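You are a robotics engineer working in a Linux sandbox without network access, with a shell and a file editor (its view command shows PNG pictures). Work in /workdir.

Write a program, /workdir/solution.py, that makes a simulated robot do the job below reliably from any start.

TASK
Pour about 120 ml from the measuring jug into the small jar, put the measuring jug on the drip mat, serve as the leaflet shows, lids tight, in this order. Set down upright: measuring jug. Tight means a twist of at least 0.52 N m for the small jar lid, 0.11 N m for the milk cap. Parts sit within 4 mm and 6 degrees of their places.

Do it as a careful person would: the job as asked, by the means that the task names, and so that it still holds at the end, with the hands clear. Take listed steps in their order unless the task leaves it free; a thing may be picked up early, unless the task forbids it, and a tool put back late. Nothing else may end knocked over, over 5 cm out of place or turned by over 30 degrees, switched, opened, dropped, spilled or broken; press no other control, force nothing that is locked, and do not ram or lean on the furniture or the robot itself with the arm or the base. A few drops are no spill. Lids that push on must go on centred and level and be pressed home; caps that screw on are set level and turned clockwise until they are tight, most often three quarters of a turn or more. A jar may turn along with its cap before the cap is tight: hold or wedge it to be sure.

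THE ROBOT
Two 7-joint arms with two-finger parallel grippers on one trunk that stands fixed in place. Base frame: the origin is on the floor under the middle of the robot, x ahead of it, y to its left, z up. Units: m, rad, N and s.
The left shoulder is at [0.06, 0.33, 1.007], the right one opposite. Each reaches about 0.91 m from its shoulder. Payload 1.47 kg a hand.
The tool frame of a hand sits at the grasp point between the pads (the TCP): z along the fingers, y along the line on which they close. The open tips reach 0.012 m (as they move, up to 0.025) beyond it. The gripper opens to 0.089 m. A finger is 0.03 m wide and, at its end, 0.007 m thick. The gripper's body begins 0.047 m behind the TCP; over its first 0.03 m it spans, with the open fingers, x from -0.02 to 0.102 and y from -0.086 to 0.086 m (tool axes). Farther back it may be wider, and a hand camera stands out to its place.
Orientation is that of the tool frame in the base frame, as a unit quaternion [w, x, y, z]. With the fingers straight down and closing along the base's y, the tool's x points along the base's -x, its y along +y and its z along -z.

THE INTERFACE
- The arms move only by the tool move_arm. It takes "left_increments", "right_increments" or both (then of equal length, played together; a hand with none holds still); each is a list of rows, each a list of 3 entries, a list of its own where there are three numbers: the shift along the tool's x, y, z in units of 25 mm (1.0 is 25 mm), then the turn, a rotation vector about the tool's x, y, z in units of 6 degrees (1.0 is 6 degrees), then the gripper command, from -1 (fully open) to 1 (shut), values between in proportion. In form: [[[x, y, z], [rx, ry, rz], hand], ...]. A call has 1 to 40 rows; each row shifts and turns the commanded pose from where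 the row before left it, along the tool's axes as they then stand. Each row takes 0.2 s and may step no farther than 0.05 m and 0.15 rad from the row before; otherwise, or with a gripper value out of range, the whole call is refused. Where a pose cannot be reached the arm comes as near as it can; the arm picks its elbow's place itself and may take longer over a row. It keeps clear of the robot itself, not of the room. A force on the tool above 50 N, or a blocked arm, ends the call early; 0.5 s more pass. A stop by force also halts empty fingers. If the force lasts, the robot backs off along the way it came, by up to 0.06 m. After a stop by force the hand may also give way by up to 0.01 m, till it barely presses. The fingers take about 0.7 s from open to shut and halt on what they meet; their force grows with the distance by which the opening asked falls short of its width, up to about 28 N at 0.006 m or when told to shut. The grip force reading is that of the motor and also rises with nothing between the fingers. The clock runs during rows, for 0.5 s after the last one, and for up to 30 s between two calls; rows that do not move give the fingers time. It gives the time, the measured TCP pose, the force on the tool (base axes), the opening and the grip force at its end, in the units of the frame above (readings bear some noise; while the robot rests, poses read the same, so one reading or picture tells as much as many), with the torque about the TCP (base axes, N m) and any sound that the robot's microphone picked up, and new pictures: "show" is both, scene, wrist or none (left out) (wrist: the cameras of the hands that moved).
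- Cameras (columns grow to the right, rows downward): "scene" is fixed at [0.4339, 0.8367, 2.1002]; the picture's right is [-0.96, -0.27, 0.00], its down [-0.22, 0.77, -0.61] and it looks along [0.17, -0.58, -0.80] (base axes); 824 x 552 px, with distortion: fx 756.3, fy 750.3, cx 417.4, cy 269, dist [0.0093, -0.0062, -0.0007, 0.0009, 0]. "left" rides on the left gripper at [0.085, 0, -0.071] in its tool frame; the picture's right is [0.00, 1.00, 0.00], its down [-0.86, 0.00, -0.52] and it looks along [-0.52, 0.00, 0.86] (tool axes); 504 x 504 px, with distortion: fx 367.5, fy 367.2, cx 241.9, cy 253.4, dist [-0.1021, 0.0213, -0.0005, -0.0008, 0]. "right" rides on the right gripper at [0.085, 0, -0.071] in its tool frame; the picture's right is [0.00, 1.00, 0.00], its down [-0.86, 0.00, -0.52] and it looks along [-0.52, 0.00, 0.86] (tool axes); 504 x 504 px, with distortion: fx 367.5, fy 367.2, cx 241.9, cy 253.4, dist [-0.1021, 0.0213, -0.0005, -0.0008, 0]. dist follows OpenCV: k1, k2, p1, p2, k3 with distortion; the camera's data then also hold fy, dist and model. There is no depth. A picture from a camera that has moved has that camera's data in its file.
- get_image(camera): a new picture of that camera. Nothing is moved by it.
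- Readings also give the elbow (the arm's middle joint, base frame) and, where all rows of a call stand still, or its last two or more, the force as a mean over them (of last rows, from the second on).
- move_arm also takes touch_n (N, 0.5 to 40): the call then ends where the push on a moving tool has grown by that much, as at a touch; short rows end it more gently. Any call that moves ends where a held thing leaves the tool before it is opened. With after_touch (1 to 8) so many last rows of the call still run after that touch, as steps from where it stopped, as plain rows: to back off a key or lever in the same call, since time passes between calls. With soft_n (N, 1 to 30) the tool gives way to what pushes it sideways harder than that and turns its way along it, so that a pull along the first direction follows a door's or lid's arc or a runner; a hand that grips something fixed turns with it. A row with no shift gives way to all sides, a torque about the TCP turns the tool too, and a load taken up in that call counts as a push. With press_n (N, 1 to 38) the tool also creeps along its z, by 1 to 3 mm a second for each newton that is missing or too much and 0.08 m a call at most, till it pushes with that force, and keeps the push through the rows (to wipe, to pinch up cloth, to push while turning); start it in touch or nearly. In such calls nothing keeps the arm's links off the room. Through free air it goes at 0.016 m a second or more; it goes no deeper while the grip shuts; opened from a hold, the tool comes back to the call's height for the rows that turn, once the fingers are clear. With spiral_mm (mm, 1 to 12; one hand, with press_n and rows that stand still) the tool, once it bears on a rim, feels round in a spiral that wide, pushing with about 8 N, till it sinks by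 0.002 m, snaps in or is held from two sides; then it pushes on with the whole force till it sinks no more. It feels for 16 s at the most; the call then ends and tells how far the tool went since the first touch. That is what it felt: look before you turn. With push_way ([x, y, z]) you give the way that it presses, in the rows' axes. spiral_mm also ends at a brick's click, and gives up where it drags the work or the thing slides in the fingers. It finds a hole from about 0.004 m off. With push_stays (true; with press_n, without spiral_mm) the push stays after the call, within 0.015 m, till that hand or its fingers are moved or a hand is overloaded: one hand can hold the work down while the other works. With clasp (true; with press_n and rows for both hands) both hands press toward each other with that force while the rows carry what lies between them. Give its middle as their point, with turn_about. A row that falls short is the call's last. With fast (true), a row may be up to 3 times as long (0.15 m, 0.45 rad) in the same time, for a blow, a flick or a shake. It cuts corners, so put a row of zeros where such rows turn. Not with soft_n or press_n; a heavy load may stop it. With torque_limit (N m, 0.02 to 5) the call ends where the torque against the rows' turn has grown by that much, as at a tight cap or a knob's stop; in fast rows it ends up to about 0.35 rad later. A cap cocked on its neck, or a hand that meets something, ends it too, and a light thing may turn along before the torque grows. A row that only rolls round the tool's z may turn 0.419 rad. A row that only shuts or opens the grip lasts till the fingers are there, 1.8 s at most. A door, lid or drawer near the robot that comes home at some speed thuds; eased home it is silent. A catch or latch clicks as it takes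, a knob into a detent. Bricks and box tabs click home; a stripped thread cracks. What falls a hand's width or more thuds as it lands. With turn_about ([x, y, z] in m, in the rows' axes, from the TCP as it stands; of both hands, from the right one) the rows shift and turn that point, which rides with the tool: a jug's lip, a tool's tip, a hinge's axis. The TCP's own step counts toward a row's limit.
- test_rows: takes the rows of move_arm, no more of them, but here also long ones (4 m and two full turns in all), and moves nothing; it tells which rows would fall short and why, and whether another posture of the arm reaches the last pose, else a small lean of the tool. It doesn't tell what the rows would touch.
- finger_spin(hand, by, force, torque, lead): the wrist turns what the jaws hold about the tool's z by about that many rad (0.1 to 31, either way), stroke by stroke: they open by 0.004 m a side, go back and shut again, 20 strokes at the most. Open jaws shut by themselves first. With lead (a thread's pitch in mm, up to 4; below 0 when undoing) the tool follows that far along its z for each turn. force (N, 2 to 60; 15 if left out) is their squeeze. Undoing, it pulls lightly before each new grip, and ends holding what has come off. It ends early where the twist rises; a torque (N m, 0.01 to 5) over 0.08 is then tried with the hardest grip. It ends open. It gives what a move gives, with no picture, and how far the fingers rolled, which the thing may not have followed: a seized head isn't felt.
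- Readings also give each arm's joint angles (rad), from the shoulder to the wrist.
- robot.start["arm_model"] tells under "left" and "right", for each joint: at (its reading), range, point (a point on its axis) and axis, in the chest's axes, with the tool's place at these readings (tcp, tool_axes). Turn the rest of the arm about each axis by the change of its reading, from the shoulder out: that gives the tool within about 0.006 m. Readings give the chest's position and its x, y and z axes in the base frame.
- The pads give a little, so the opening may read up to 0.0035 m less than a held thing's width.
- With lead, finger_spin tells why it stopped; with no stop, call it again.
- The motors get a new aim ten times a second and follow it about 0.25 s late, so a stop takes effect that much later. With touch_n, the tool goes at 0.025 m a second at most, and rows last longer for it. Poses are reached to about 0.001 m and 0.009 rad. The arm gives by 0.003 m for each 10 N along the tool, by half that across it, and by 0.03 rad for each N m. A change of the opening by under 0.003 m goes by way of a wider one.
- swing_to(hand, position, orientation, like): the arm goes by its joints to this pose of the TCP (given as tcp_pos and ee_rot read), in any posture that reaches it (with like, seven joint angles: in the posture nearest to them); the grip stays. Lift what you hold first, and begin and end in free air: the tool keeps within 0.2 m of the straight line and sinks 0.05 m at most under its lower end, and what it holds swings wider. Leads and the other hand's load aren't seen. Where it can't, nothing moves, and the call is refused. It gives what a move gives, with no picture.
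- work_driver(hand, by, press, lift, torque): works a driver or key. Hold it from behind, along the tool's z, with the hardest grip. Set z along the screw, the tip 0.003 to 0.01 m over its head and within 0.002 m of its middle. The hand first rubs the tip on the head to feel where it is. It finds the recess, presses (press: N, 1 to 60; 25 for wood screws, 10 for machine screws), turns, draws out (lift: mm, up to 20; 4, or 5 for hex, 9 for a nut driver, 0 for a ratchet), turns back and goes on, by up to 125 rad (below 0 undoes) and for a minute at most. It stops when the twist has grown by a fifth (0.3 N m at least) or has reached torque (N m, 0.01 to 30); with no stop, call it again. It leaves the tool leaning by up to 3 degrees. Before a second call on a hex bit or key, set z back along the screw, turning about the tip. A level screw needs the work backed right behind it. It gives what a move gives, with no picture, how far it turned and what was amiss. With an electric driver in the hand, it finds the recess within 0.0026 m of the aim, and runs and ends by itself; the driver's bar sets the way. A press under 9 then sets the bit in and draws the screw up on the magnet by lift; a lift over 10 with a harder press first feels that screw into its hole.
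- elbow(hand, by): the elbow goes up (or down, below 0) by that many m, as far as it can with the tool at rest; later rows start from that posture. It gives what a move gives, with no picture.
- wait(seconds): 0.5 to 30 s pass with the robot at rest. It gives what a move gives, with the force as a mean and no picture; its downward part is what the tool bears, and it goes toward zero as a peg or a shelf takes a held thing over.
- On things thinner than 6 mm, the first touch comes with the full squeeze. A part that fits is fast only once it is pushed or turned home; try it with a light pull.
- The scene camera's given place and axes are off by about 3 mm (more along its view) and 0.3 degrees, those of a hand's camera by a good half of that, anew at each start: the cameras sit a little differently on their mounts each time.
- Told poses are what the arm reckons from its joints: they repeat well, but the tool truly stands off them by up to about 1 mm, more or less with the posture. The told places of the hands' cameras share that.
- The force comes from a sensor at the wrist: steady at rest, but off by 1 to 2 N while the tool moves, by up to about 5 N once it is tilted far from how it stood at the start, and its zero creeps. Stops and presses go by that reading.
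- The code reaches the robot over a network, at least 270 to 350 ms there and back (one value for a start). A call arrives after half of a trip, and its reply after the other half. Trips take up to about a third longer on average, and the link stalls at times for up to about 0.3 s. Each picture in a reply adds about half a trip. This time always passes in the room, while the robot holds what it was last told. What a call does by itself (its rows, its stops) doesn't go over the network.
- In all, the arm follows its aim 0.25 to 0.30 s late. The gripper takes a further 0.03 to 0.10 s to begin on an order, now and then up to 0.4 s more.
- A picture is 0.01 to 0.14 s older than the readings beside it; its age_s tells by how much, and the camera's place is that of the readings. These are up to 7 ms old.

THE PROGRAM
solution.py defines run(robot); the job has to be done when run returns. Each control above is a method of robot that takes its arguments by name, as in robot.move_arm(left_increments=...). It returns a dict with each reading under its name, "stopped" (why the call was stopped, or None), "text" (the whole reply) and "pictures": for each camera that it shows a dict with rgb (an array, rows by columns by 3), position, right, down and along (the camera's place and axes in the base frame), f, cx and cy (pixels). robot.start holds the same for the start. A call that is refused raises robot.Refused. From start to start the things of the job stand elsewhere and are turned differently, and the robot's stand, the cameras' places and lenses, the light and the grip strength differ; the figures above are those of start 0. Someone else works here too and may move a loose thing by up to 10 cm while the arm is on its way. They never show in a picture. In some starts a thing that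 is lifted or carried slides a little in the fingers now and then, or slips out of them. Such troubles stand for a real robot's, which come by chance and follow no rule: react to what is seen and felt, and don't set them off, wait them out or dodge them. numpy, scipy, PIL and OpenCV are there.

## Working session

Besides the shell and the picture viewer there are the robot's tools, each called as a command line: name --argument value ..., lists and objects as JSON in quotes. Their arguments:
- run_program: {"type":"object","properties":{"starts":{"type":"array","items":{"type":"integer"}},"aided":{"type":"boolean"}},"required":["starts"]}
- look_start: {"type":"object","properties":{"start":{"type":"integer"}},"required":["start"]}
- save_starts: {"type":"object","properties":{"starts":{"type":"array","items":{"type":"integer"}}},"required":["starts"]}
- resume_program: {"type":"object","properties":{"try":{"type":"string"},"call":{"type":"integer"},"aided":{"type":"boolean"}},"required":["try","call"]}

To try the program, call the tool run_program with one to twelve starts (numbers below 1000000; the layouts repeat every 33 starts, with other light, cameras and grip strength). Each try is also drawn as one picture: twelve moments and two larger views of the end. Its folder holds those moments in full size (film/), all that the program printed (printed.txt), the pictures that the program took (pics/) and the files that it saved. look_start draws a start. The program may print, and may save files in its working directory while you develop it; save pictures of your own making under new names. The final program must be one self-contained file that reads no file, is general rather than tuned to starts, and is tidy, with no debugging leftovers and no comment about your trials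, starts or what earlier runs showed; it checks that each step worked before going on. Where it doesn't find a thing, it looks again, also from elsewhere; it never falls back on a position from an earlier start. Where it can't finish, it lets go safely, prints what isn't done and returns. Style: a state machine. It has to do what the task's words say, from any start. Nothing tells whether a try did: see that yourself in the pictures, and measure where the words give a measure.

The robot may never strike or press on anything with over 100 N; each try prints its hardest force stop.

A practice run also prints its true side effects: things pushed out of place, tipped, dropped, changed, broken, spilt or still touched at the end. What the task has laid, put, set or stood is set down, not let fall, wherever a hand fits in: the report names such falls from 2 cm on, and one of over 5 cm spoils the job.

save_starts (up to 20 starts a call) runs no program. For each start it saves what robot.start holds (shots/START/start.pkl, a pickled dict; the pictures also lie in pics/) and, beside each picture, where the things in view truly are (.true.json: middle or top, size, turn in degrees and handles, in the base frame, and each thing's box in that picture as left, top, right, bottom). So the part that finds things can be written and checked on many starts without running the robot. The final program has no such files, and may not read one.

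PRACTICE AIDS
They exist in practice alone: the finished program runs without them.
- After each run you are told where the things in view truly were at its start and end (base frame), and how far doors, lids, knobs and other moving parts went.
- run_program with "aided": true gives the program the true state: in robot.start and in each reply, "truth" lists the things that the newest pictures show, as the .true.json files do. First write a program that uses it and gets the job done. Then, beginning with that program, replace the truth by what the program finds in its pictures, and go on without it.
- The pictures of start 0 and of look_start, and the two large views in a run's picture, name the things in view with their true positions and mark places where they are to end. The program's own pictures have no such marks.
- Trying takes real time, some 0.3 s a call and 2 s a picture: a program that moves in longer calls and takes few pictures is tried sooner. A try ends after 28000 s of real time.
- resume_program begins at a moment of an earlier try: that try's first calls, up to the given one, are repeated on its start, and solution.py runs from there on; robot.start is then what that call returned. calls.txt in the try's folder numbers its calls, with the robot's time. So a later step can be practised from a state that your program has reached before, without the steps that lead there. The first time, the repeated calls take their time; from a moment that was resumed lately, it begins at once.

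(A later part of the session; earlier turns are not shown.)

run_program --starts '[133,135,137,138,146,151,154,159,160,162,152,141]' --aided true

```text
start 133: the program ran to its end; ended at 1139 s after 595 calls; force stops 0; side effects: none; picture: runs/014_start133/film.png
truly, at the start (base frame, m): measuring jug middle [0.734, 0.234, 0.961], turned -81.0 degrees; small jar middle [0.514, -0.263, 0.951], turned 140.0 degrees; drip mat middle [0.54, -0.045, 0.903], turned -90.0 degrees; little milk bottle middle [0.339, 0.392, 0.937], turned -15.0 degrees; syrup vial middle [0.526, 0.443, 0.914], turned -89.0 degrees; steel straw middle [0.452, 0.088, 0.988], turned -91.0 degrees; wooden stirrer middle [0.451, 0.048, 0.983], turned -91.0 degrees; order tag middle [0.454, 0.17, 0.931], turned -91.0 degrees; small jar lid middle [0.526, -0.273, 0.998], turned 140.0 degrees; milk cap middle [0.487, 0.378, 0.915], turned 141.0 degrees; vial cork middle [0.331, 0.328, 0.91], turned -18.0 degrees; garnish holder middle [0.455, 0.252, 0.915], turned -91.0 degrees; pump collar middle [0.36, -0.05, 0.909], turned -84.0 degrees; serving board middle [0.565, 0.18, 0.913], turned -90.0 degrees; waffle heat dial middle [0.582, -0.169, 0.964], turned to 0.0 degrees (shut 0.0, open 210.0)
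truly, at the end (base frame, m): measuring jug middle [0.534, -0.031, 0.965], turned 103.0 degrees; small jar middle [0.566, 0.285, 0.965], turned 88.0 degrees; drip mat middle [0.54, -0.045, 0.903], turned -90.0 degrees; little milk bottle middle [0.581, 0.174, 0.949], turned 168.0 degrees; syrup vial middle [0.585, 0.113, 0.943], turned 153.0 degrees; steel straw middle [0.599, 0.057, 0.984], turned -61.0 degrees; wooden stirrer middle [0.546, 0.058, 0.979], turned -71.0 degrees; order tag middle [0.525, 0.14, 0.937], turned -90.0 degrees; small jar lid middle [0.566, 0.27, 1.012], turned -122.0 degrees; milk cap middle [0.581, 0.174, 0.982], turned 156.0 degrees; vial cork middle [0.585, 0.113, 0.975], turned 12.0 degrees; jar lid middle [0.54, 0.752, 1.026], turned 146.0 degrees; jar mug middle [0.526, 0.762, 0.964], turned 146.0 degrees
truly, parts that move: waffle heat dial turns from 0 (shut) to 210 (open) degrees: 0 at the start, 0 to 0 on the way, 0 at the end; blender speed dial turns from 0 (shut) to 120 (open) degrees: 0 at the start, 0 to 0 on the way, 0 at the end; frothing disc turns from 0 (shut) to 360 (open) degrees: 0 at the start, 0 to 0 on the way, 0 at the end; waffle iron lid turns from 0 (shut) to 86 (open) degrees: -0 at the start, -0 to -0 on the way, -0 at the end; top counter unit drawer slides from 0 (shut) to 475 (open) mm: 0 at the start, 0 to 0 on the way, 0 at the end; second counter unit drawer slides from 0 (shut) to 475 (open) mm: 0 at the start, 0 to 0 on the way, 0 at the end; pulse key slides from 0 (shut) to 2 (open) mm: -0 at the start, -0 to -0 on the way, -0 at the end; right counter cupboard door turns from 0 (shut) to 108 (open) degrees: 0 at the start, 0 to 0 on the way, 0 at the end
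[#130 pic24] pour: the small jar is in doubt: it is not seen in its place
[#147 pic27] pour: the right arm found no way to watch the jar
[#150 pic28] pour: the right arm found no way to watch the jar
[#168 pic32] pour: the right arm found no way to watch the jar
[#595 pic107] The order is served.

start 135: the program ran to its end; ended at 1432 s after 723 calls; force stops 0; side effects: none; picture: runs/014_start135/film.png
truly, at the start (base frame, m): measuring jug middle [0.912, 0.163, 0.961], turned 59.0 degrees; small jar middle [0.619, -0.336, 0.951], turned -88.0 degrees; drip mat middle [0.644, -0.13, 0.903], turned 169.0 degrees; little milk bottle middle [0.485, 0.264, 0.937], turned 141.0 degrees; syrup vial middle [0.642, 0.286, 0.931], turned -157.0 degrees; steel straw middle [0.58, 0.056, 0.988], turned -90.0 degrees; wooden stirrer middle [0.58, 0.016, 0.983], turned -90.0 degrees; order tag middle [0.58, 0.138, 0.931], turned -90.0 degrees; small jar lid middle [0.618, -0.321, 0.998], turned -88.0 degrees; milk cap middle [0.656, 0.41, 0.907], turned -143.0 degrees; vial cork middle [0.463, 0.11, 0.91], turned -97.0 degrees; pump collar middle [0.51, -0.05, 0.909], turned -84.0 degrees; garnish holder middle [0.58, 0.22, 0.915], turned -90.0 degrees
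truly, at the end (base frame, m): measuring jug middle [0.622, -0.13, 0.965], turned -177.0 degrees; small jar middle [0.714, 0.285, 0.965], turned 90.0 degrees; drip mat middle [0.644, -0.13, 0.903], turned 169.0 degrees; little milk bottle middle [0.732, 0.175, 0.949], turned 102.0 degrees; syrup vial middle [0.735, 0.113, 0.943], turned -164.0 degrees; steel straw middle [0.75, 0.057, 0.984], turned -32.0 degrees; wooden stirrer middle [0.696, 0.058, 0.979], turned -62.0 degrees; order tag middle [0.675, 0.139, 0.937], turned -90.0 degrees; small jar lid middle [0.714, 0.27, 1.012], turned -37.0 degrees; milk cap middle [0.732, 0.175, 0.982], turned -37.0 degrees; vial cork middle [0.735, 0.113, 0.975], turned -60.0 degrees
truly, parts that move: blender speed dial turns from 0 (shut) to 120 (open) degrees: 0 at the start, 0 to 0 on the way, 0 at the end; pulse key slides from 0 (shut) to 2 (open) mm: -0 at the start, -0 to -0 on the way, -0 at the end; frothing disc turns from 0 (shut) to 360 (open) degrees: 0 at the start, 0 to 0 on the way, 0 at the end; drive coupling turns from 0 (shut) to 360 (open) degrees: 0 at the start, 0 to 0 on the way, 0 at the end; waffle heat dial turns from 0 (shut) to 210 (open) degrees: 0 at the start, 0 to 0 on the way, 0 at the end; waffle iron lid turns from 0 (shut) to 86 (open) degrees: -0 at the start, -0 to -0 on the way, -0 at the end; top counter unit drawer slides from 0 (shut) to 475 (open) mm: 0 at the start, 0 to 0 on the way, 0 at the end; second counter unit drawer slides from 0 (shut) to 475 (open) mm: 0 at the start, 0 to 0 on the way, 0 at the end
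[#158 pic28] pour: the left arm found no way to the jar
[#311 pic59] tighten_lid: the left arm found no way to the jar lid
[#523 pic87] fit_cork: the left hand was stopped: stopped in row 5 (left hand): the held thing left the tool; the commanded pose is now the measured one
[#543 pic90] fit_cork: the right hand was stopped: stopped in row 9 (right hand): the held thing left the tool; the commanded pose is now the measured one
[#595 pic102] fit_cork: the cork is in doubt: it was not found
[#663 pic115] seat_straw: the straw is in doubt: it seems to be elsewhere
[#723 pic128] The order is served.

start 137: the program ran to its end; ended at 1406 s after 705 calls; force stops 0; side effects: none; picture: runs/014_start137/film.png
truly, at the start (base frame, m): measuring jug middle [0.804, 0.215, 0.961], turned 136.0 degrees; small jar middle [0.417, -0.288, 0.951], turned -53.0 degrees; drip mat middle [0.804, 0.049, 0.903], turned 94.0 degrees; little milk bottle middle [0.379, 0.126, 0.937], turned 178.0 degrees; syrup vial middle [0.528, 0.206, 0.931], turned -90.0 degrees; steel straw middle [0.472, 0.002, 0.988], turned -90.0 degrees; wooden stirrer middle [0.472, -0.038, 0.983], turned -90.0 degrees; order tag middle [0.472, 0.084, 0.931], turned -90.0 degrees; small jar lid middle [0.408, -0.276, 0.998], turned -53.0 degrees; milk cap middle [0.556, 0.395, 0.907], turned 56.0 degrees; vial cork middle [0.538, 0.154, 0.91], turned 11.0 degrees; garnish holder middle [0.473, 0.166, 0.915], turned -90.0 degrees; pump collar middle [0.41, -0.1, 0.909], turned -84.0 degrees
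truly, at the end (base frame, m): measuring jug middle [0.79, 0.056, 0.965], turned 155.0 degrees; small jar middle [0.612, 0.234, 0.965], turned 104.0 degrees; drip mat middle [0.804, 0.049, 0.903], turned 94.0 degrees; little milk bottle middle [0.379, 0.126, 0.937], turned 178.0 degrees; syrup vial middle [0.528, 0.206, 0.931], turned -90.0 degrees; steel straw middle [0.472, 0.002, 0.988], turned -90.0 degrees; wooden stirrer middle [0.472, -0.038, 0.983], turned -90.0 degrees; order tag middle [0.472, 0.084, 0.931], turned -90.0 degrees; small jar lid middle [0.616, 0.218, 1.015], turned -179.0 degrees; milk cap middle [0.556, 0.395, 0.907], turned 56.0 degrees; vial cork middle [0.538, 0.154, 0.91], turned 11.0 degrees; jar lid middle [0.591, 0.704, 1.026], turned 139.0 degrees
truly, parts that move: blender speed dial turns from 0 (shut) to 120 (open) degrees: 0 at the start, 0 to 0 on the way, 0 at the end; pulse key slides from 0 (shut) to 2 (open) mm: -0 at the start, -0 to -0 on the way, -0 at the end; frothing disc turns from 0 (shut) to 360 (open) degrees: 0 at the start, 0 to 0 on the way, 0 at the end; drive coupling turns from 0 (shut) to 360 (open) degrees: 0 at the start, 0 to 0 on the way, 0 at the end; waffle heat dial turns from 0 (shut) to 210 (open) degrees: 0 at the start, 0 to 0 on the way, 0 at the end; waffle iron lid turns from 0 (shut) to 86 (open) degrees: -0 at the start, -0 to -0 on the way, -0 at the end; top counter unit drawer slides from 0 (shut) to 475 (open) mm: 0 at the start, 0 to 0 on the way, 0 at the end; second counter unit drawer slides from 0 (shut) to 475 (open) mm: 0 at the start, 0 to 0 on the way, 0 at the end
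[#148 pic20] open_jar: the closed jar is in doubt: its lid does not come off
[#245 pic26] open_jar: the closed jar is in doubt: its lid does not come off
[#463 pic63] tighten_lid: the closed jar is in doubt: the fingers shut to 0 mm
[#502 pic70] tighten_lid: the closed jar is in doubt: the fingers shut to 0 mm
[#541 pic77] tighten_lid: the closed jar is in doubt: the fingers shut to 0 mm
[#581 pic84] tighten_lid: the closed jar is in doubt: the fingers shut to 0 mm
[#620 pic91] tighten_lid: the closed jar is in doubt: the fingers shut to 0 mm
[#661 pic98] tighten_lid: the closed jar is in doubt: the fingers shut to 0 mm
[#701 pic105] tighten_lid: the closed jar is in doubt: the fingers shut to 0 mm
[#705 pic105] Not done: small jar, jar lid, milk bottle, milk cap, syrup vial, cork, straw, stirrer, order tag

start 138: the program ran to its end; ended at 1078 s after 574 calls; force stops 0; side effects: none; picture: runs/014_start138/film.png
truly, at the start (base frame, m): measuring jug middle [0.823, 0.257, 0.961], turned -67.0 degrees; small jar middle [0.461, -0.141, 0.951], turned 154.0 degrees; drip mat middle [0.632, -0.063, 0.903], turned -86.0 degrees; little milk bottle middle [0.547, 0.493, 0.92], turned 165.0 degrees; syrup vial middle [0.401, 0.178, 0.914], turned 81.0 degrees; steel straw middle [0.453, 0.051, 0.988], turned -99.0 degrees; wooden stirrer middle [0.446, 0.012, 0.983], turned -99.0 degrees; order tag middle [0.466, 0.132, 0.931], turned -99.0 degrees; small jar lid middle [0.475, -0.148, 0.998], turned 154.0 degrees; milk cap middle [0.464, 0.342, 0.913], turned -113.0 degrees; vial cork middle [0.569, 0.071, 0.91], turned 170.0 degrees; pump collar middle [0.46, -0.05, 0.909], turned -84.0 degrees; garnish holder middle [0.48, 0.213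, 0.915], turned -99.0 degrees
truly, at the end (base frame, m): measuring jug middle [0.615, -0.059, 0.965], turned 170.0 degrees; small jar middle [0.667, 0.286, 0.965], turned 90.0 degrees; drip mat middle [0.632, -0.063, 0.903], turned -86.0 degrees; little milk bottle middle [0.681, 0.175, 0.949], turned 36.0 degrees; syrup vial middle [0.686, 0.113, 0.943], turned -132.0 degrees; steel straw middle [0.699, 0.058, 0.984], turned -49.0 degrees; wooden stirrer middle [0.645, 0.058, 0.979], turned -78.0 degrees; order tag middle [0.625, 0.14, 0.937], turned -90.0 degrees; small jar lid middle [0.667, 0.27, 1.012], turned -92.0 degrees; milk cap middle [0.681, 0.175, 0.982], turned -12.0 degrees; vial cork middle [0.686, 0.113, 0.975], turned 169.0 degrees
truly, parts that move: blender speed dial turns from 0 (shut) to 120 (open) degrees: 0 at the start, 0 to 0 on the way, 0 at the end; pulse key slides from 0 (shut) to 2 (open) mm: -0 at the start, -0 to -0 on the way, -0 at the end; frothing disc turns from 0 (shut) to 360 (open) degrees: 0 at the start, 0 to 0 on the way, 0 at the end; waffle heat dial turns from 0 (shut) to 210 (open) degrees: 0 at the start, 0 to 0 on the way, 0 at the end; waffle iron lid turns from 0 (shut) to 86 (open) degrees: -0 at the start, -0 to -0 on the way, -0 at the end; top counter unit drawer slides from 0 (shut) to 475 (open) mm: 0 at the start, 0 to 0 on the way, 0 at the end; blender hood turns from 0 (shut) to 98 (open) degrees: -0 at the start, -0 to -0 on the way, -0 at the end; right counter cupboard door turns from 0 (shut) to 108 (open) degrees: 0 at the start, 0 to 0 on the way, 0 at the end
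[#574 pic100] The order is served.

start 146: the program ran to its end; ended at 1094 s after 584 calls; force stops 0; side effects: none; picture: runs/014_start146/film.png
truly, at the start (base frame, m): measuring jug middle [0.913, 0.172, 0.961], turned 74.0 degrees; small jar middle [0.566, -0.253, 0.951], turned 114.0 degrees; drip mat middle [0.69, -0.045, 0.903], turned -90.0 degrees; little milk bottle middle [0.621, 0.524, 0.937], turned 23.0 degrees; syrup vial middle [0.512, 0.173, 0.914], turned -90.0 degrees; steel straw middle [0.58, 0.056, 0.988], turned -90.0 degrees; wooden stirrer middle [0.58, 0.016, 0.983], turned -90.0 degrees; order tag middle [0.58, 0.138, 0.931], turned -90.0 degrees; small jar lid middle [0.572, -0.267, 0.998], turned 114.0 degrees; milk cap middle [0.497, 0.246, 0.907], turned 21.0 degrees; vial cork middle [0.5, 0.399, 0.91], turned -81.0 degrees; garnish holder middle [0.58, 0.22, 0.915], turned -90.0 degrees; pump collar middle [0.51, -0.05, 0.909], turned -84.0 degrees
truly, at the end (base frame, m): measuring jug middle [0.701, -0.036, 0.965], turned 32.0 degrees; small jar middle [0.716, 0.285, 0.965], turned 88.0 degrees; drip mat middle [0.69, -0.045, 0.903], turned -90.0 degrees; little milk bottle middle [0.732, 0.175, 0.949], turned -99.0 degrees; syrup vial middle [0.736, 0.114, 0.943], turned -162.0 degrees; steel straw middle [0.75, 0.058, 0.984], turned -26.0 degrees; wooden stirrer middle [0.695, 0.057, 0.979], turned -82.0 degrees; order tag middle [0.675, 0.139, 0.937], turned -90.0 degrees; small jar lid middle [0.715, 0.27, 1.012], turned -61.0 degrees; milk cap middle [0.732, 0.175, 0.982], turned 50.0 degrees; vial cork middle [0.736, 0.114, 0.975], turned -51.0 degrees
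truly, parts that move: blender speed dial turns from 0 (shut) to 120 (open) degrees: 0 at the start, 0 to 0 on the way, 0 at the end; pulse key slides from 0 (shut) to 2 (open) mm: -0 at the start, -0 to -0 on the way, -0 at the end; frothing disc turns from 0 (shut) to 360 (open) degrees: 0 at the start, 0 to 0 on the way, 0 at the end; waffle heat dial turns from 0 (shut) to 210 (open) degrees: 0 at the start, 0 to 0 on the way, 0 at the end; waffle iron lid turns from 0 (shut) to 86 (open) degrees: -0 at the start, -0 to -0 on the way, -0 at the end; top counter unit drawer slides from 0 (shut) to 475 (open) mm: 0 at the start, 0 to 0 on the way, 0 at the end; drive coupling turns from 0 (shut) to 360 (open) degrees: 0 at the start, 0 to 0 on the way, 0 at the end; right counter cupboard door turns from 0 (shut) to 108 (open) degrees: 0 at the start, 0 to 0 on the way, 0 at the end
[#497 pic84] seat_straw: the straw is in doubt: it seems to be elsewhere
[#584 pic101] The order is served.

start 151: the program ran to its end; ended at 1502 s after 918 calls; force stops 0; side effects: cb cap is still touched; picture: runs/014_start151/film.png
truly, at the start (base frame, m): measuring jug middle [0.802, 0.343, 0.961], turned 94.0 degrees; small jar middle [0.53, -0.207, 0.951], turned 155.0 degrees; drip mat middle [0.795, 0.105, 0.903], turned 146.0 degrees; little milk bottle middle [0.423, 0.294, 0.937], turned 77.0 degrees; syrup vial middle [0.376, 0.353, 0.931], turned 24.0 degrees; steel straw middle [0.504, 0.081, 0.988], turned -88.0 degrees; wooden stirrer middle [0.505, 0.041, 0.983], turned -88.0 degrees; order tag middle [0.5, 0.163, 0.931], turned -88.0 degrees; small jar lid middle [0.545, -0.213, 0.998], turned 155.0 degrees; milk cap middle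 [0.527, 0.422, 0.914], turned 176.0 degrees; vial cork middle [0.426, 0.156, 0.91], turned 143.0 degrees; pump collar middle [0.41, 0.0, 0.909], turned -84.0 degrees; garnish holder middle [0.497, 0.245, 0.915], turned -88.0 degrees; serving board middle [0.615, 0.23, 0.913], turned -90.0 degrees; waffle heat dial middle [0.632, -0.119, 0.964], turned to 0.0 degrees (shut 0.0, open 210.0)
truly, at the end (base frame, m): measuring jug middle [0.792, 0.121, 0.965], turned 102.0 degrees; small jar middle [0.615, 0.335, 0.965], turned 89.0 degrees; drip mat middle [0.795, 0.105, 0.903], turned 146.0 degrees; little milk bottle middle [0.632, 0.224, 0.949], turned 36.0 degrees; syrup vial middle [0.376, 0.353, 0.931], turned 24.0 degrees; steel straw middle [0.504, 0.081, 0.988], turned -88.0 degrees; wooden stirrer middle [0.505, 0.041, 0.983], turned -88.0 degrees; order tag middle [0.5, 0.163, 0.931], turned -88.0 degrees; small jar lid middle [0.615, 0.32, 1.012], turned -126.0 degrees; milk cap middle [0.42, 0.52, 1.102], turned -176.0 degrees; vial cork middle [0.426, 0.156, 0.91], turned 143.0 degrees; pump collar middle [0.41, 0.0, 0.909], turned -84.0 degrees; blender speed dial middle [0.75, 0.571, 1.066], turned to 0.0 degrees (shut 0.0, open 120.0); waffle heat dial middle [0.632, -0.119, 0.964], turned to 0.0 degrees (shut 0.0, open 210.0); jar lid middle [0.584, 0.837, 1.026], turned 120.0 degrees; garnish holder middle [0.497, 0.245, 0.915], turned -88.0 degrees
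truly, parts that move: waffle heat dial turns from 0 (shut) to 210 (open) degrees: 0 at the start, 0 to 0 on the way, 0 at the end; blender speed dial turns from 0 (shut) to 120 (open) degrees: 0 at the start, 0 to 0 on the way, 0 at the end; frothing disc turns from 0 (shut) to 360 (open) degrees: 0 at the start, 0 to 0 on the way, 0 at the end; drive coupling turns from 0 (shut) to 360 (open) degrees: 0 at the start, 0 to 0 on the way, 0 at the end; waffle iron lid turns from 0 (shut) to 86 (open) degrees: -0 at the start, -0 to -0 on the way, -0 at the end; top counter unit drawer slides from 0 (shut) to 475 (open) mm: 0 at the start, 0 to 0 on the way, 0 at the end; pulse key slides from 0 (shut) to 2 (open) mm: -0 at the start, -0 to -0 on the way, -0 at the end; right counter cupboard door turns from 0 (shut) to 108 (open) degrees: 0 at the start, 0 to 0 on the way, 0 at the end
[#123 pic24] pour: the left arm found no way to the jar
[#354 pic69] fit_cap: the milk cap is in doubt: it has moved
[#453 pic80] fit_cap: the milk cap did not go into its place
[#552 pic84] fit_cap: the milk cap did not go into its place
[#678 pic91] fit_cap: the milk cap did not go into its place
[#789 pic95] fit_cap: the milk cap did not go into its place
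[#900 pic99] fit_cap: the milk cap did not go into its place
[#919 pic102] DEV TIME LIMIT; undone ['milk cap', 'syrup vial', 'cork', 'straw', 'stirrer', 'order tag']

start 154: the program ran to its end; ended at 754 s after 296 calls; force stops 0; side effects: none; picture: runs/014_start154/film.png
truly, at the start (base frame, m): measuring jug middle [0.795, 0.126, 0.961], turned 145.0 degrees; small jar middle [0.519, -0.228, 0.951], turned -103.0 degrees; drip mat middle [0.526, -0.084, 0.903], turned -2.0 degrees; little milk bottle middle [0.391, 0.265, 0.937], turned -42.0 degrees; syrup vial middle [0.541, 0.072, 0.93], turned 45.0 degrees; steel straw middle [0.48, 0.056, 0.988], turned -90.0 degrees; wooden stirrer middle [0.48, 0.016, 0.983], turned -90.0 degrees; order tag middle [0.48, 0.138, 0.931], turned -90.0 degrees; small jar lid middle [0.523, -0.213, 0.998], turned -103.0 degrees; milk cap middle [0.571, 0.429, 0.907], turned -18.0 degrees; vial cork middle [0.526, 0.135, 0.91], turned 159.0 degrees; garnish holder middle [0.48, 0.22, 0.915], turned -90.0 degrees; pump collar middle [0.41, -0.05, 0.909], turned -84.0 degrees; serving board middle [0.615, 0.18, 0.913], turned -90.0 degrees
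truly, at the end (base frame, m): measuring jug middle [0.415, 0.226, 0.965], turned 78.0 degrees; small jar middle [0.376, 0.023, 0.951], turned -89.0 degrees; drip mat middle [0.526, -0.084, 0.903], turned -2.0 degrees; little milk bottle middle [0.391, 0.267, 0.937], turned -40.0 degrees; syrup vial middle [0.541, 0.072, 0.93], turned 45.0 degrees; steel straw middle [0.48, 0.056, 0.988], turned -90.0 degrees; wooden stirrer middle [0.48, 0.016, 0.983], turned -90.0 degrees; order tag middle [0.48, 0.138, 0.931], turned -90.0 degrees; small jar lid middle [0.377, 0.359, 0.907], turned 178.0 degrees; milk cap middle [0.571, 0.429, 0.907], turned -18.0 degrees; vial cork middle [0.526, 0.135, 0.91], turned 159.0 degrees
truly, parts that move: blender speed dial turns from 0 (shut) to 120 (open) degrees: 0 at the start, 0 to 0 on the way, 0 at the end; pulse key slides from 0 (shut) to 2 (open) mm: -0 at the start, -0 to -0 on the way, -0 at the end; frothing disc turns from 0 (shut) to 360 (open) degrees: 0 at the start, 0 to 0 on the way, 0 at the end; waffle heat dial turns from 0 (shut) to 210 (open) degrees: 0 at the start, 0 to 0 on the way, 0 at the end; waffle iron lid turns from 0 (shut) to 86 (open) degrees: -0 at the start, -0 to -0 on the way, -0 at the end; top counter unit drawer slides from 0 (shut) to 475 (open) mm: 0 at the start, 0 to 0 on the way, 0 at the end; right counter cupboard door turns from 0 (shut) to 108 (open) degrees: 0 at the start, 0 to 0 on the way, 0 at the end
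[#116 pic21] pour: the measuring jug has swung in the fingers
[#120 pic22] pour: the measuring jug has swung in the fingers
[#121 pic22] pour: the measuring jug slipped out of the fingers
[#166 pic34] pour: the measuring jug is in doubt: it was not found
[#209 pic46] pour: the measuring jug is in doubt: it was not found
[#252 pic58] pour: the measuring jug is in doubt: it was not found
[#295 pic70] pour: the measuring jug is in doubt: it was not found
[#296 pic70] Not done: pouring, jug on the mat, small jar, jar lid, milk bottle, milk cap, syrup vial, cork, straw, stirrer, order tag

start 159: the program ran to its end; ended at 1200 s after 630 calls; force stops 0; side effects: none; picture: runs/014_start159/film.png
truly, at the start (base frame, m): measuring jug middle [0.782, -0.073, 0.961], turned 98.0 degrees; small jar middle [0.461, -0.342, 0.951], turned -150.0 degrees; drip mat middle [0.537, -0.169, 0.903], turned 173.0 degrees; little milk bottle middle [0.475, 0.422, 0.92], turned -180.0 degrees; syrup vial middle [0.413, 0.16, 0.914], turned 88.0 degrees; steel straw middle [0.489, -0.026, 0.988], turned -89.0 degrees; wooden stirrer middle [0.49, -0.066, 0.983], turned -89.0 degrees; order tag middle [0.488, 0.056, 0.931], turned -89.0 degrees; small jar lid middle [0.475, -0.334, 0.998], turned -150.0 degrees; milk cap middle [0.367, 0.349, 0.907], turned -44.0 degrees; vial cork middle [0.517, 0.099, 0.918], turned -83.0 degrees; pump collar middle [0.41, -0.15, 0.909], turned -84.0 degrees; garnish holder middle [0.487, 0.138, 0.915], turned -89.0 degrees; waffle heat dial middle [0.632, -0.269, 0.964], turned to 0.0 degrees (shut 0.0, open 210.0)
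truly, at the end (base frame, m): measuring jug middle [0.544, -0.153, 0.965], turned 68.0 degrees; small jar middle [0.616, 0.185, 0.965], turned 88.0 degrees; drip mat middle [0.537, -0.169, 0.903], turned 173.0 degrees; little milk bottle middle [0.632, 0.074, 0.949], turned 66.0 degrees; syrup vial middle [0.636, 0.014, 0.943], turned -27.0 degrees; steel straw middle [0.649, -0.043, 0.984], turned -119.0 degrees; wooden stirrer middle [0.596, -0.042, 0.979], turned -105.0 degrees; order tag middle [0.576, 0.039, 0.937], turned -90.0 degrees; small jar lid middle [0.616, 0.169, 1.012], turned -122.0 degrees; milk cap middle [0.632, 0.074, 0.982], turned 72.0 degrees; vial cork middle [0.636, 0.014, 0.975], turned -99.0 degrees; jar lid middle [0.6, 0.676, 1.026], turned 122.0 degrees
truly, parts that move: waffle heat dial turns from 0 (shut) to 210 (open) degrees: 0 at the start, 0 to 0 on the way, 0 at the end; blender speed dial turns from 0 (shut) to 120 (open) degrees: 0 at the start, 0 to 0 on the way, 0 at the end; pulse key slides from 0 (shut) to 2 (open) mm: -0 at the start, -0 to -0 on the way, -0 at the end; frothing disc turns from 0 (shut) to 360 (open) degrees: 0 at the start, 0 to 0 on the way, 0 at the end; waffle iron lid turns from 0 (shut) to 86 (open) degrees: -0 at the start, -0 to -0 on the way, -0 at the end; top counter unit drawer slides from 0 (shut) to 475 (open) mm: 0 at the start, 0 to 0 on the way, 0 at the end; second counter unit drawer slides from 0 (shut) to 475 (open) mm: 0 at the start, 0 to 0 on the way, 0 at the end; drive coupling turns from 0 (shut) to 360 (open) degrees: 0 at the start, 0 to 0 on the way, 0 at the end
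[#126 pic24] pour: the small jar is in doubt: it is not seen in its place
[#446 pic73] fit_cap: the milk cap took only 0.12 N m
[#630 pic101] The order is served.

start 160: the program ran to its end; ended at 726 s after 405 calls; force stops 0; side effects: cb milk is still touched; picture: runs/014_start160/film.png
truly, at the start (base frame, m): measuring jug middle [0.866, -0.005, 0.961], turned 30.0 degrees; small jar middle [0.483, -0.196, 0.951], turned -159.0 degrees; drip mat middle [0.68, -0.094, 0.903], turned -89.0 degrees; little milk bottle middle [0.467, 0.382, 0.92], turned -93.0 degrees; syrup vial middle [0.631, 0.135, 0.931], turned 90.0 degrees; steel straw middle [0.568, 0.003, 0.988], turned -89.0 degrees; wooden stirrer middle [0.568, -0.037, 0.983], turned -89.0 degrees; order tag middle [0.567, 0.085, 0.931], turned -89.0 degrees; small jar lid middle [0.497, -0.191, 0.998], turned -159.0 degrees; milk cap middle [0.623, 0.439, 0.907], turned -69.0 degrees; vial cork middle [0.582, 0.26, 0.918], turned -76.0 degrees; pump collar middle [0.51, -0.1, 0.909], turned -84.0 degrees
truly, at the end (base frame, m): measuring jug middle [0.665, -0.098, 0.965], turned -164.0 degrees; small jar middle [0.715, 0.236, 0.965], turned 89.0 degrees; drip mat middle [0.68, -0.094, 0.903], turned -89.0 degrees; little milk bottle middle [0.447, 0.569, 1.251], turned -44.0 degrees; syrup vial middle [0.631, 0.135, 0.931], turned 90.0 degrees; steel straw middle [0.568, 0.003, 0.988], turned -89.0 degrees; wooden stirrer middle [0.568, -0.037, 0.983], turned -89.0 degrees; order tag middle [0.567, 0.085, 0.931], turned -89.0 degrees; small jar lid middle [0.714, 0.22, 1.012], turned 31.0 degrees; milk cap middle [0.623, 0.439, 0.907], turned -69.0 degrees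; vial cork middle [0.582, 0.26, 0.918], turned -76.0 degrees; jar lid middle [0.691, 0.708, 1.026], turned 135.0 degrees; jar mug middle [0.679, 0.72, 0.964], turned 135.0 degrees
truly, parts that move: blender speed dial turns from 0 (shut) to 120 (open) degrees: 0 at the start, 0 to 0 on the way, 0 at the end; pulse key slides from 0 (shut) to 2 (open) mm: -0 at the start, -0 to -0 on the way, -0 at the end; frothing disc turns from 0 (shut) to 360 (open) degrees: 0 at the start, 0 to 0 on the way, 0 at the end; drive coupling turns from 0 (shut) to 360 (open) degrees: 0 at the start, 0 to 0 on the way, 0 at the end; waffle heat dial turns from 0 (shut) to 210 (open) degrees: 0 at the start, 0 to 0 on the way, 0 at the end; waffle iron lid turns from 0 (shut) to 86 (open) degrees: -0 at the start, -0 to -0 on the way, -0 at the end; top counter unit drawer slides from 0 (shut) to 475 (open) mm: 0 at the start, 0 to 0 on the way, 0 at the end; right counter cupboard door turns from 0 (shut) to 108 (open) degrees: 0 at the start, 0 to 0 on the way, 0 at the end
[#353 pic62] seat_bottle: the left arm found no way to put the milk bottle down
[#353 pic62] seat_bottle: the left arm found no way to put the milk bottle down
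[#353 pic62] seat_bottle: the left arm found no way to put the milk bottle down
[#376 pic62] seat_bottle: the left arm found no way back
[#376 pic62] seat_bottle: the left arm found no way to put the milk bottle down
[#376 pic62] seat_bottle: the left arm found no way to put the milk bottle down
[#397 pic62] seat_bottle: the left arm found no way back
[#405 pic62] standing down: the left arm found no way to put the milk bottle down
[#405 pic62] Not done: milk bottle, milk cap, syrup vial, cork, straw, stirrer, order tag

start 162: the program ran to its end; ended at 1029 s after 555 calls; force stops 0; side effects: none; picture: runs/014_start162/film.png
truly, at the start (base frame, m): measuring jug middle [0.827, 0.001, 0.961], turned -53.0 degrees; small jar middle [0.624, -0.277, 0.951], turned 73.0 degrees; drip mat middle [0.64, -0.045, 0.903], turned -90.0 degrees; little milk bottle middle [0.558, 0.501, 0.92], turned -13.0 degrees; syrup vial middle [0.478, 0.509, 0.931], turned 29.0 degrees; steel straw middle [0.529, 0.052, 0.988], turned -88.0 degrees; wooden stirrer middle [0.531, 0.012, 0.983], turned -88.0 degrees; order tag middle [0.526, 0.134, 0.931], turned -88.0 degrees; small jar lid middle [0.619, -0.292, 0.998], turned 73.0 degrees; milk cap middle [0.552, 0.247, 0.915], turned 54.0 degrees; vial cork middle [0.446, 0.378, 0.91], turned 125.0 degrees; pump collar middle [0.46, -0.05, 0.909], turned -84.0 degrees; garnish holder middle [0.522, 0.216, 0.915], turned -88.0 degrees; waffle heat dial middle [0.682, -0.169, 0.964], turned to 0.0 degrees (shut 0.0, open 210.0)
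truly, at the end (base frame, m): measuring jug middle [0.631, -0.06, 0.965], turned -121.0 degrees; small jar middle [0.665, 0.286, 0.965], turned 88.0 degrees; drip mat middle [0.64, -0.045, 0.903], turned -90.0 degrees; little milk bottle middle [0.681, 0.176, 0.949], turned 38.0 degrees; syrup vial middle [0.686, 0.115, 0.943], turned -46.0 degrees; steel straw middle [0.7, 0.058, 0.984], turned -45.0 degrees; wooden stirrer middle [0.648, 0.057, 0.979], turned -75.0 degrees; order tag middle [0.626, 0.14, 0.937], turned -90.0 degrees; small jar lid middle [0.665, 0.27, 1.012], turned -101.0 degrees; milk cap middle [0.681, 0.176, 0.982], turned 90.0 degrees; vial cork middle [0.686, 0.115, 0.975], turned 141.0 degrees
truly, parts that move: waffle heat dial turns from 0 (shut) to 210 (open) degrees: 0 at the start, 0 to 0 on the way, 0 at the end; blender speed dial turns from 0 (shut) to 120 (open) degrees: 0 at the start, 0 to 0 on the way, 0 at the end; pulse key slides from 0 (shut) to 2 (open) mm: -0 at the start, -0 to -0 on the way, -0 at the end; frothing disc turns from 0 (shut) to 360 (open) degrees: 0 at the start, 0 to 0 on the way, 0 at the end; drive coupling turns from 0 (shut) to 360 (open) degrees: 0 at the start, 0 to 0 on the way, 0 at the end; waffle iron lid turns from 0 (shut) to 86 (open) degrees: -0 at the start, -0 to -0 on the way, -0 at the end; top counter unit drawer slides from 0 (shut) to 475 (open) mm: 0 at the start, 0 to 0 on the way, 0 at the end; right counter cupboard door turns from 0 (shut) to 108 (open) degrees: 0 at the start, 0 to 0 on the way, 0 at the end
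[#555 pic96] The order is served.

start 152: the program ran to its end; ended at 1046 s after 544 calls; force stops 0; side effects: none; picture: runs/014_start152/film.png
truly, at the start (base frame, m): measuring jug middle [0.72, 0.308, 0.961], turned 70.0 degrees; small jar middle [0.516, -0.111, 0.951], turned -20.0 degrees; drip mat middle [0.729, -0.024, 0.903], turned 179.0 degrees; little milk bottle middle [0.354, 0.277, 0.937], turned 92.0 degrees; syrup vial middle [0.496, 0.489, 0.931], turned 169.0 degrees; steel straw middle [0.43, 0.056, 0.988], turned -90.0 degrees; wooden stirrer middle [0.43, 0.016, 0.983], turned -90.0 degrees; order tag middle [0.43, 0.138, 0.931], turned -90.0 degrees; small jar lid middle [0.502, -0.106, 0.998], turned -20.0 degrees; milk cap middle [0.333, 0.37, 0.907], turned -149.0 degrees; vial cork middle [0.315, 0.153, 0.91], turned 49.0 degrees; pump collar middle [0.36, -0.05, 0.909], turned -84.0 degrees; garnish holder middle [0.43, 0.22, 0.915], turned -90.0 degrees; waffle heat dial middle [0.582, -0.169, 0.964], turned to 0.0 degrees (shut 0.0, open 210.0); serving board middle [0.565, 0.18, 0.913], turned -90.0 degrees
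truly, at the end (base frame, m): measuring jug middle [0.715, -0.027, 0.965], turned -166.0 degrees; small jar middle [0.557, 0.281, 0.965], turned 127.0 degrees; drip mat middle [0.729, -0.024, 0.903], turned 179.0 degrees; little milk bottle middle [0.354, 0.277, 0.937], turned 92.0 degrees; syrup vial middle [0.496, 0.489, 0.931], turned 169.0 degrees; steel straw middle [0.43, 0.056, 0.988], turned -90.0 degrees; wooden stirrer middle [0.43, 0.016, 0.983], turned -90.0 degrees; order tag middle [0.43, 0.138, 0.931], turned -90.0 degrees; small jar lid middle [0.567, 0.269, 1.015], turned 42.0 degrees; milk cap middle [0.333, 0.37, 0.907], turned -149.0 degrees; vial cork middle [0.315, 0.153, 0.91], turned 49.0 degrees; jar lid middle [0.538, 0.771, 1.026], turned 111.0 degrees
truly, parts that move: waffle heat dial turns from 0 (shut) to 210 (open) degrees: 0 at the start, 0 to 0 on the way, 0 at the end; blender speed dial turns from 0 (shut) to 120 (open) degrees: 0 at the start, 0 to 0 on the way, 0 at the end; frothing disc turns from 0 (shut) to 360 (open) degrees: 0 at the start, 0 to 0 on the way, 0 at the end; pulse key slides from 0 (shut) to 2 (open) mm: -0 at the start, -0 to -0 on the way, -0 at the end; waffle iron lid turns from 0 (shut) to 86 (open) degrees: -0 at the start, -0 to -0 on the way, -0 at the end; top counter unit drawer slides from 0 (shut) to 475 (open) mm: 0 at the start, 0 to 0 on the way, 0 at the end; drive coupling turns from 0 (shut) to 360 (open) degrees: 0 at the start, 0 to 0 on the way, 0 at the end; blender hood turns from 0 (shut) to 98 (open) degrees: -0 at the start, -0 to -0 on the way, -0 at the end
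[#120 pic21] stage_jug: the measuring jug has swung in the fingers
[#124 pic22] take_jug: the measuring jug has swung in the fingers
[#204 pic39] seat_jar: the left hand was stopped: stopped in row 5 (left hand): the held thing left the tool; the commanded pose is now the measured one
[#302 pic55] tighten_lid: the closed jar is in doubt: the fingers shut to 0 mm
[#341 pic62] tighten_lid: the closed jar is in doubt: the fingers shut to 0 mm
[#380 pic69] tighten_lid: the closed jar is in doubt: the fingers shut to 0 mm
[#420 pic76] tighten_lid: the closed jar is in doubt: the fingers shut to 0 mm
[#460 pic83] tighten_lid: the closed jar is in doubt: the fingers shut to 0 mm
[#501 pic90] tighten_lid: the closed jar is in doubt: the fingers shut to 0 mm
[#540 pic97] tighten_lid: the closed jar is in doubt: the fingers shut to 0 mm
[#544 pic97] Not done: small jar, jar lid, milk bottle, milk cap, syrup vial, cork, straw, stirrer, order tag

start 141: the program ran to its end; ended at 1026 s after 540 calls; force stops 0; side effects: none; picture: runs/014_start141/film.png
truly, at the start (base frame, m): measuring jug middle [0.819, -0.071, 0.961], turned 122.0 degrees; small jar middle [0.524, -0.311, 0.951], turned 98.0 degrees; drip mat middle [0.64, -0.195, 0.903], turned -90.0 degrees; little milk bottle middle [0.509, 0.377, 0.937], turned 59.0 degrees; syrup vial middle [0.61, 0.325, 0.931], turned 150.0 degrees; steel straw middle [0.53, -0.094, 0.988], turned -90.0 degrees; wooden stirrer middle [0.53, -0.134, 0.983], turned -90.0 degrees; order tag middle [0.53, -0.012, 0.931], turned -90.0 degrees; small jar lid middle [0.527, -0.326, 0.998], turned 98.0 degrees; milk cap middle [0.446, -0.012, 0.907], turned -78.0 degrees; vial cork middle [0.617, 0.22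, 0.91], turned -122.0 degrees; garnish holder middle [0.53, 0.07, 0.915], turned -90.0 degrees; pump collar middle [0.46, -0.2, 0.909], turned -84.0 degrees
truly, at the end (base frame, m): measuring jug middle [0.64, -0.173, 0.965], turned 91.0 degrees; small jar middle [0.665, 0.136, 0.965], turned 89.0 degrees; drip mat middle [0.64, -0.195, 0.903], turned -90.0 degrees; little milk bottle middle [0.682, 0.025, 0.949], turned -39.0 degrees; syrup vial middle [0.686, -0.037, 0.943], turned 45.0 degrees; steel straw middle [0.699, -0.092, 0.984], turned -136.0 degrees; wooden stirrer middle [0.645, -0.092, 0.979], turned -47.0 degrees; order tag middle [0.625, -0.01, 0.937], turned -90.0 degrees; small jar lid middle [0.665, 0.121, 1.012], turned -75.0 degrees; milk cap middle [0.682, 0.025, 0.982], turned 111.0 degrees; vial cork middle [0.686, -0.037, 0.975], turned -137.0 degrees
truly, parts that move: blender speed dial turns from 0 (shut) to 120 (open) degrees: 0 at the start, 0 to 0 on the way, 0 at the end; frothing disc turns from 0 (shut) to 360 (open) degrees: 0 at the start, 0 to 0 on the way, 0 at the end; drive coupling turns from 0 (shut) to 360 (open) degrees: 0 at the start, 0 to 0 on the way, 0 at the end; waffle heat dial turns from 0 (shut) to 210 (open) degrees: 0 at the start, 0 to 0 on the way, 0 at the end; waffle iron lid turns from 0 (shut) to 86 (open) degrees: -0 at the start, -0 to -0 on the way, -0 at the end; top counter unit drawer slides from 0 (shut) to 475 (open) mm: 0 at the start, 0 to 0 on the way, 0 at the end; pulse key slides from 0 (shut) to 2 (open) mm: -0 at the start, -0 to -0 on the way, -0 at the end; right counter cupboard door turns from 0 (shut) to 108 (open) degrees: 0 at the start, 0 to 0 on the way, 0 at the end
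[#322 pic57] fit_cap: the milk cap is in doubt: the fingers shut to 0 mm
[#540 pic88] The order is served.
```

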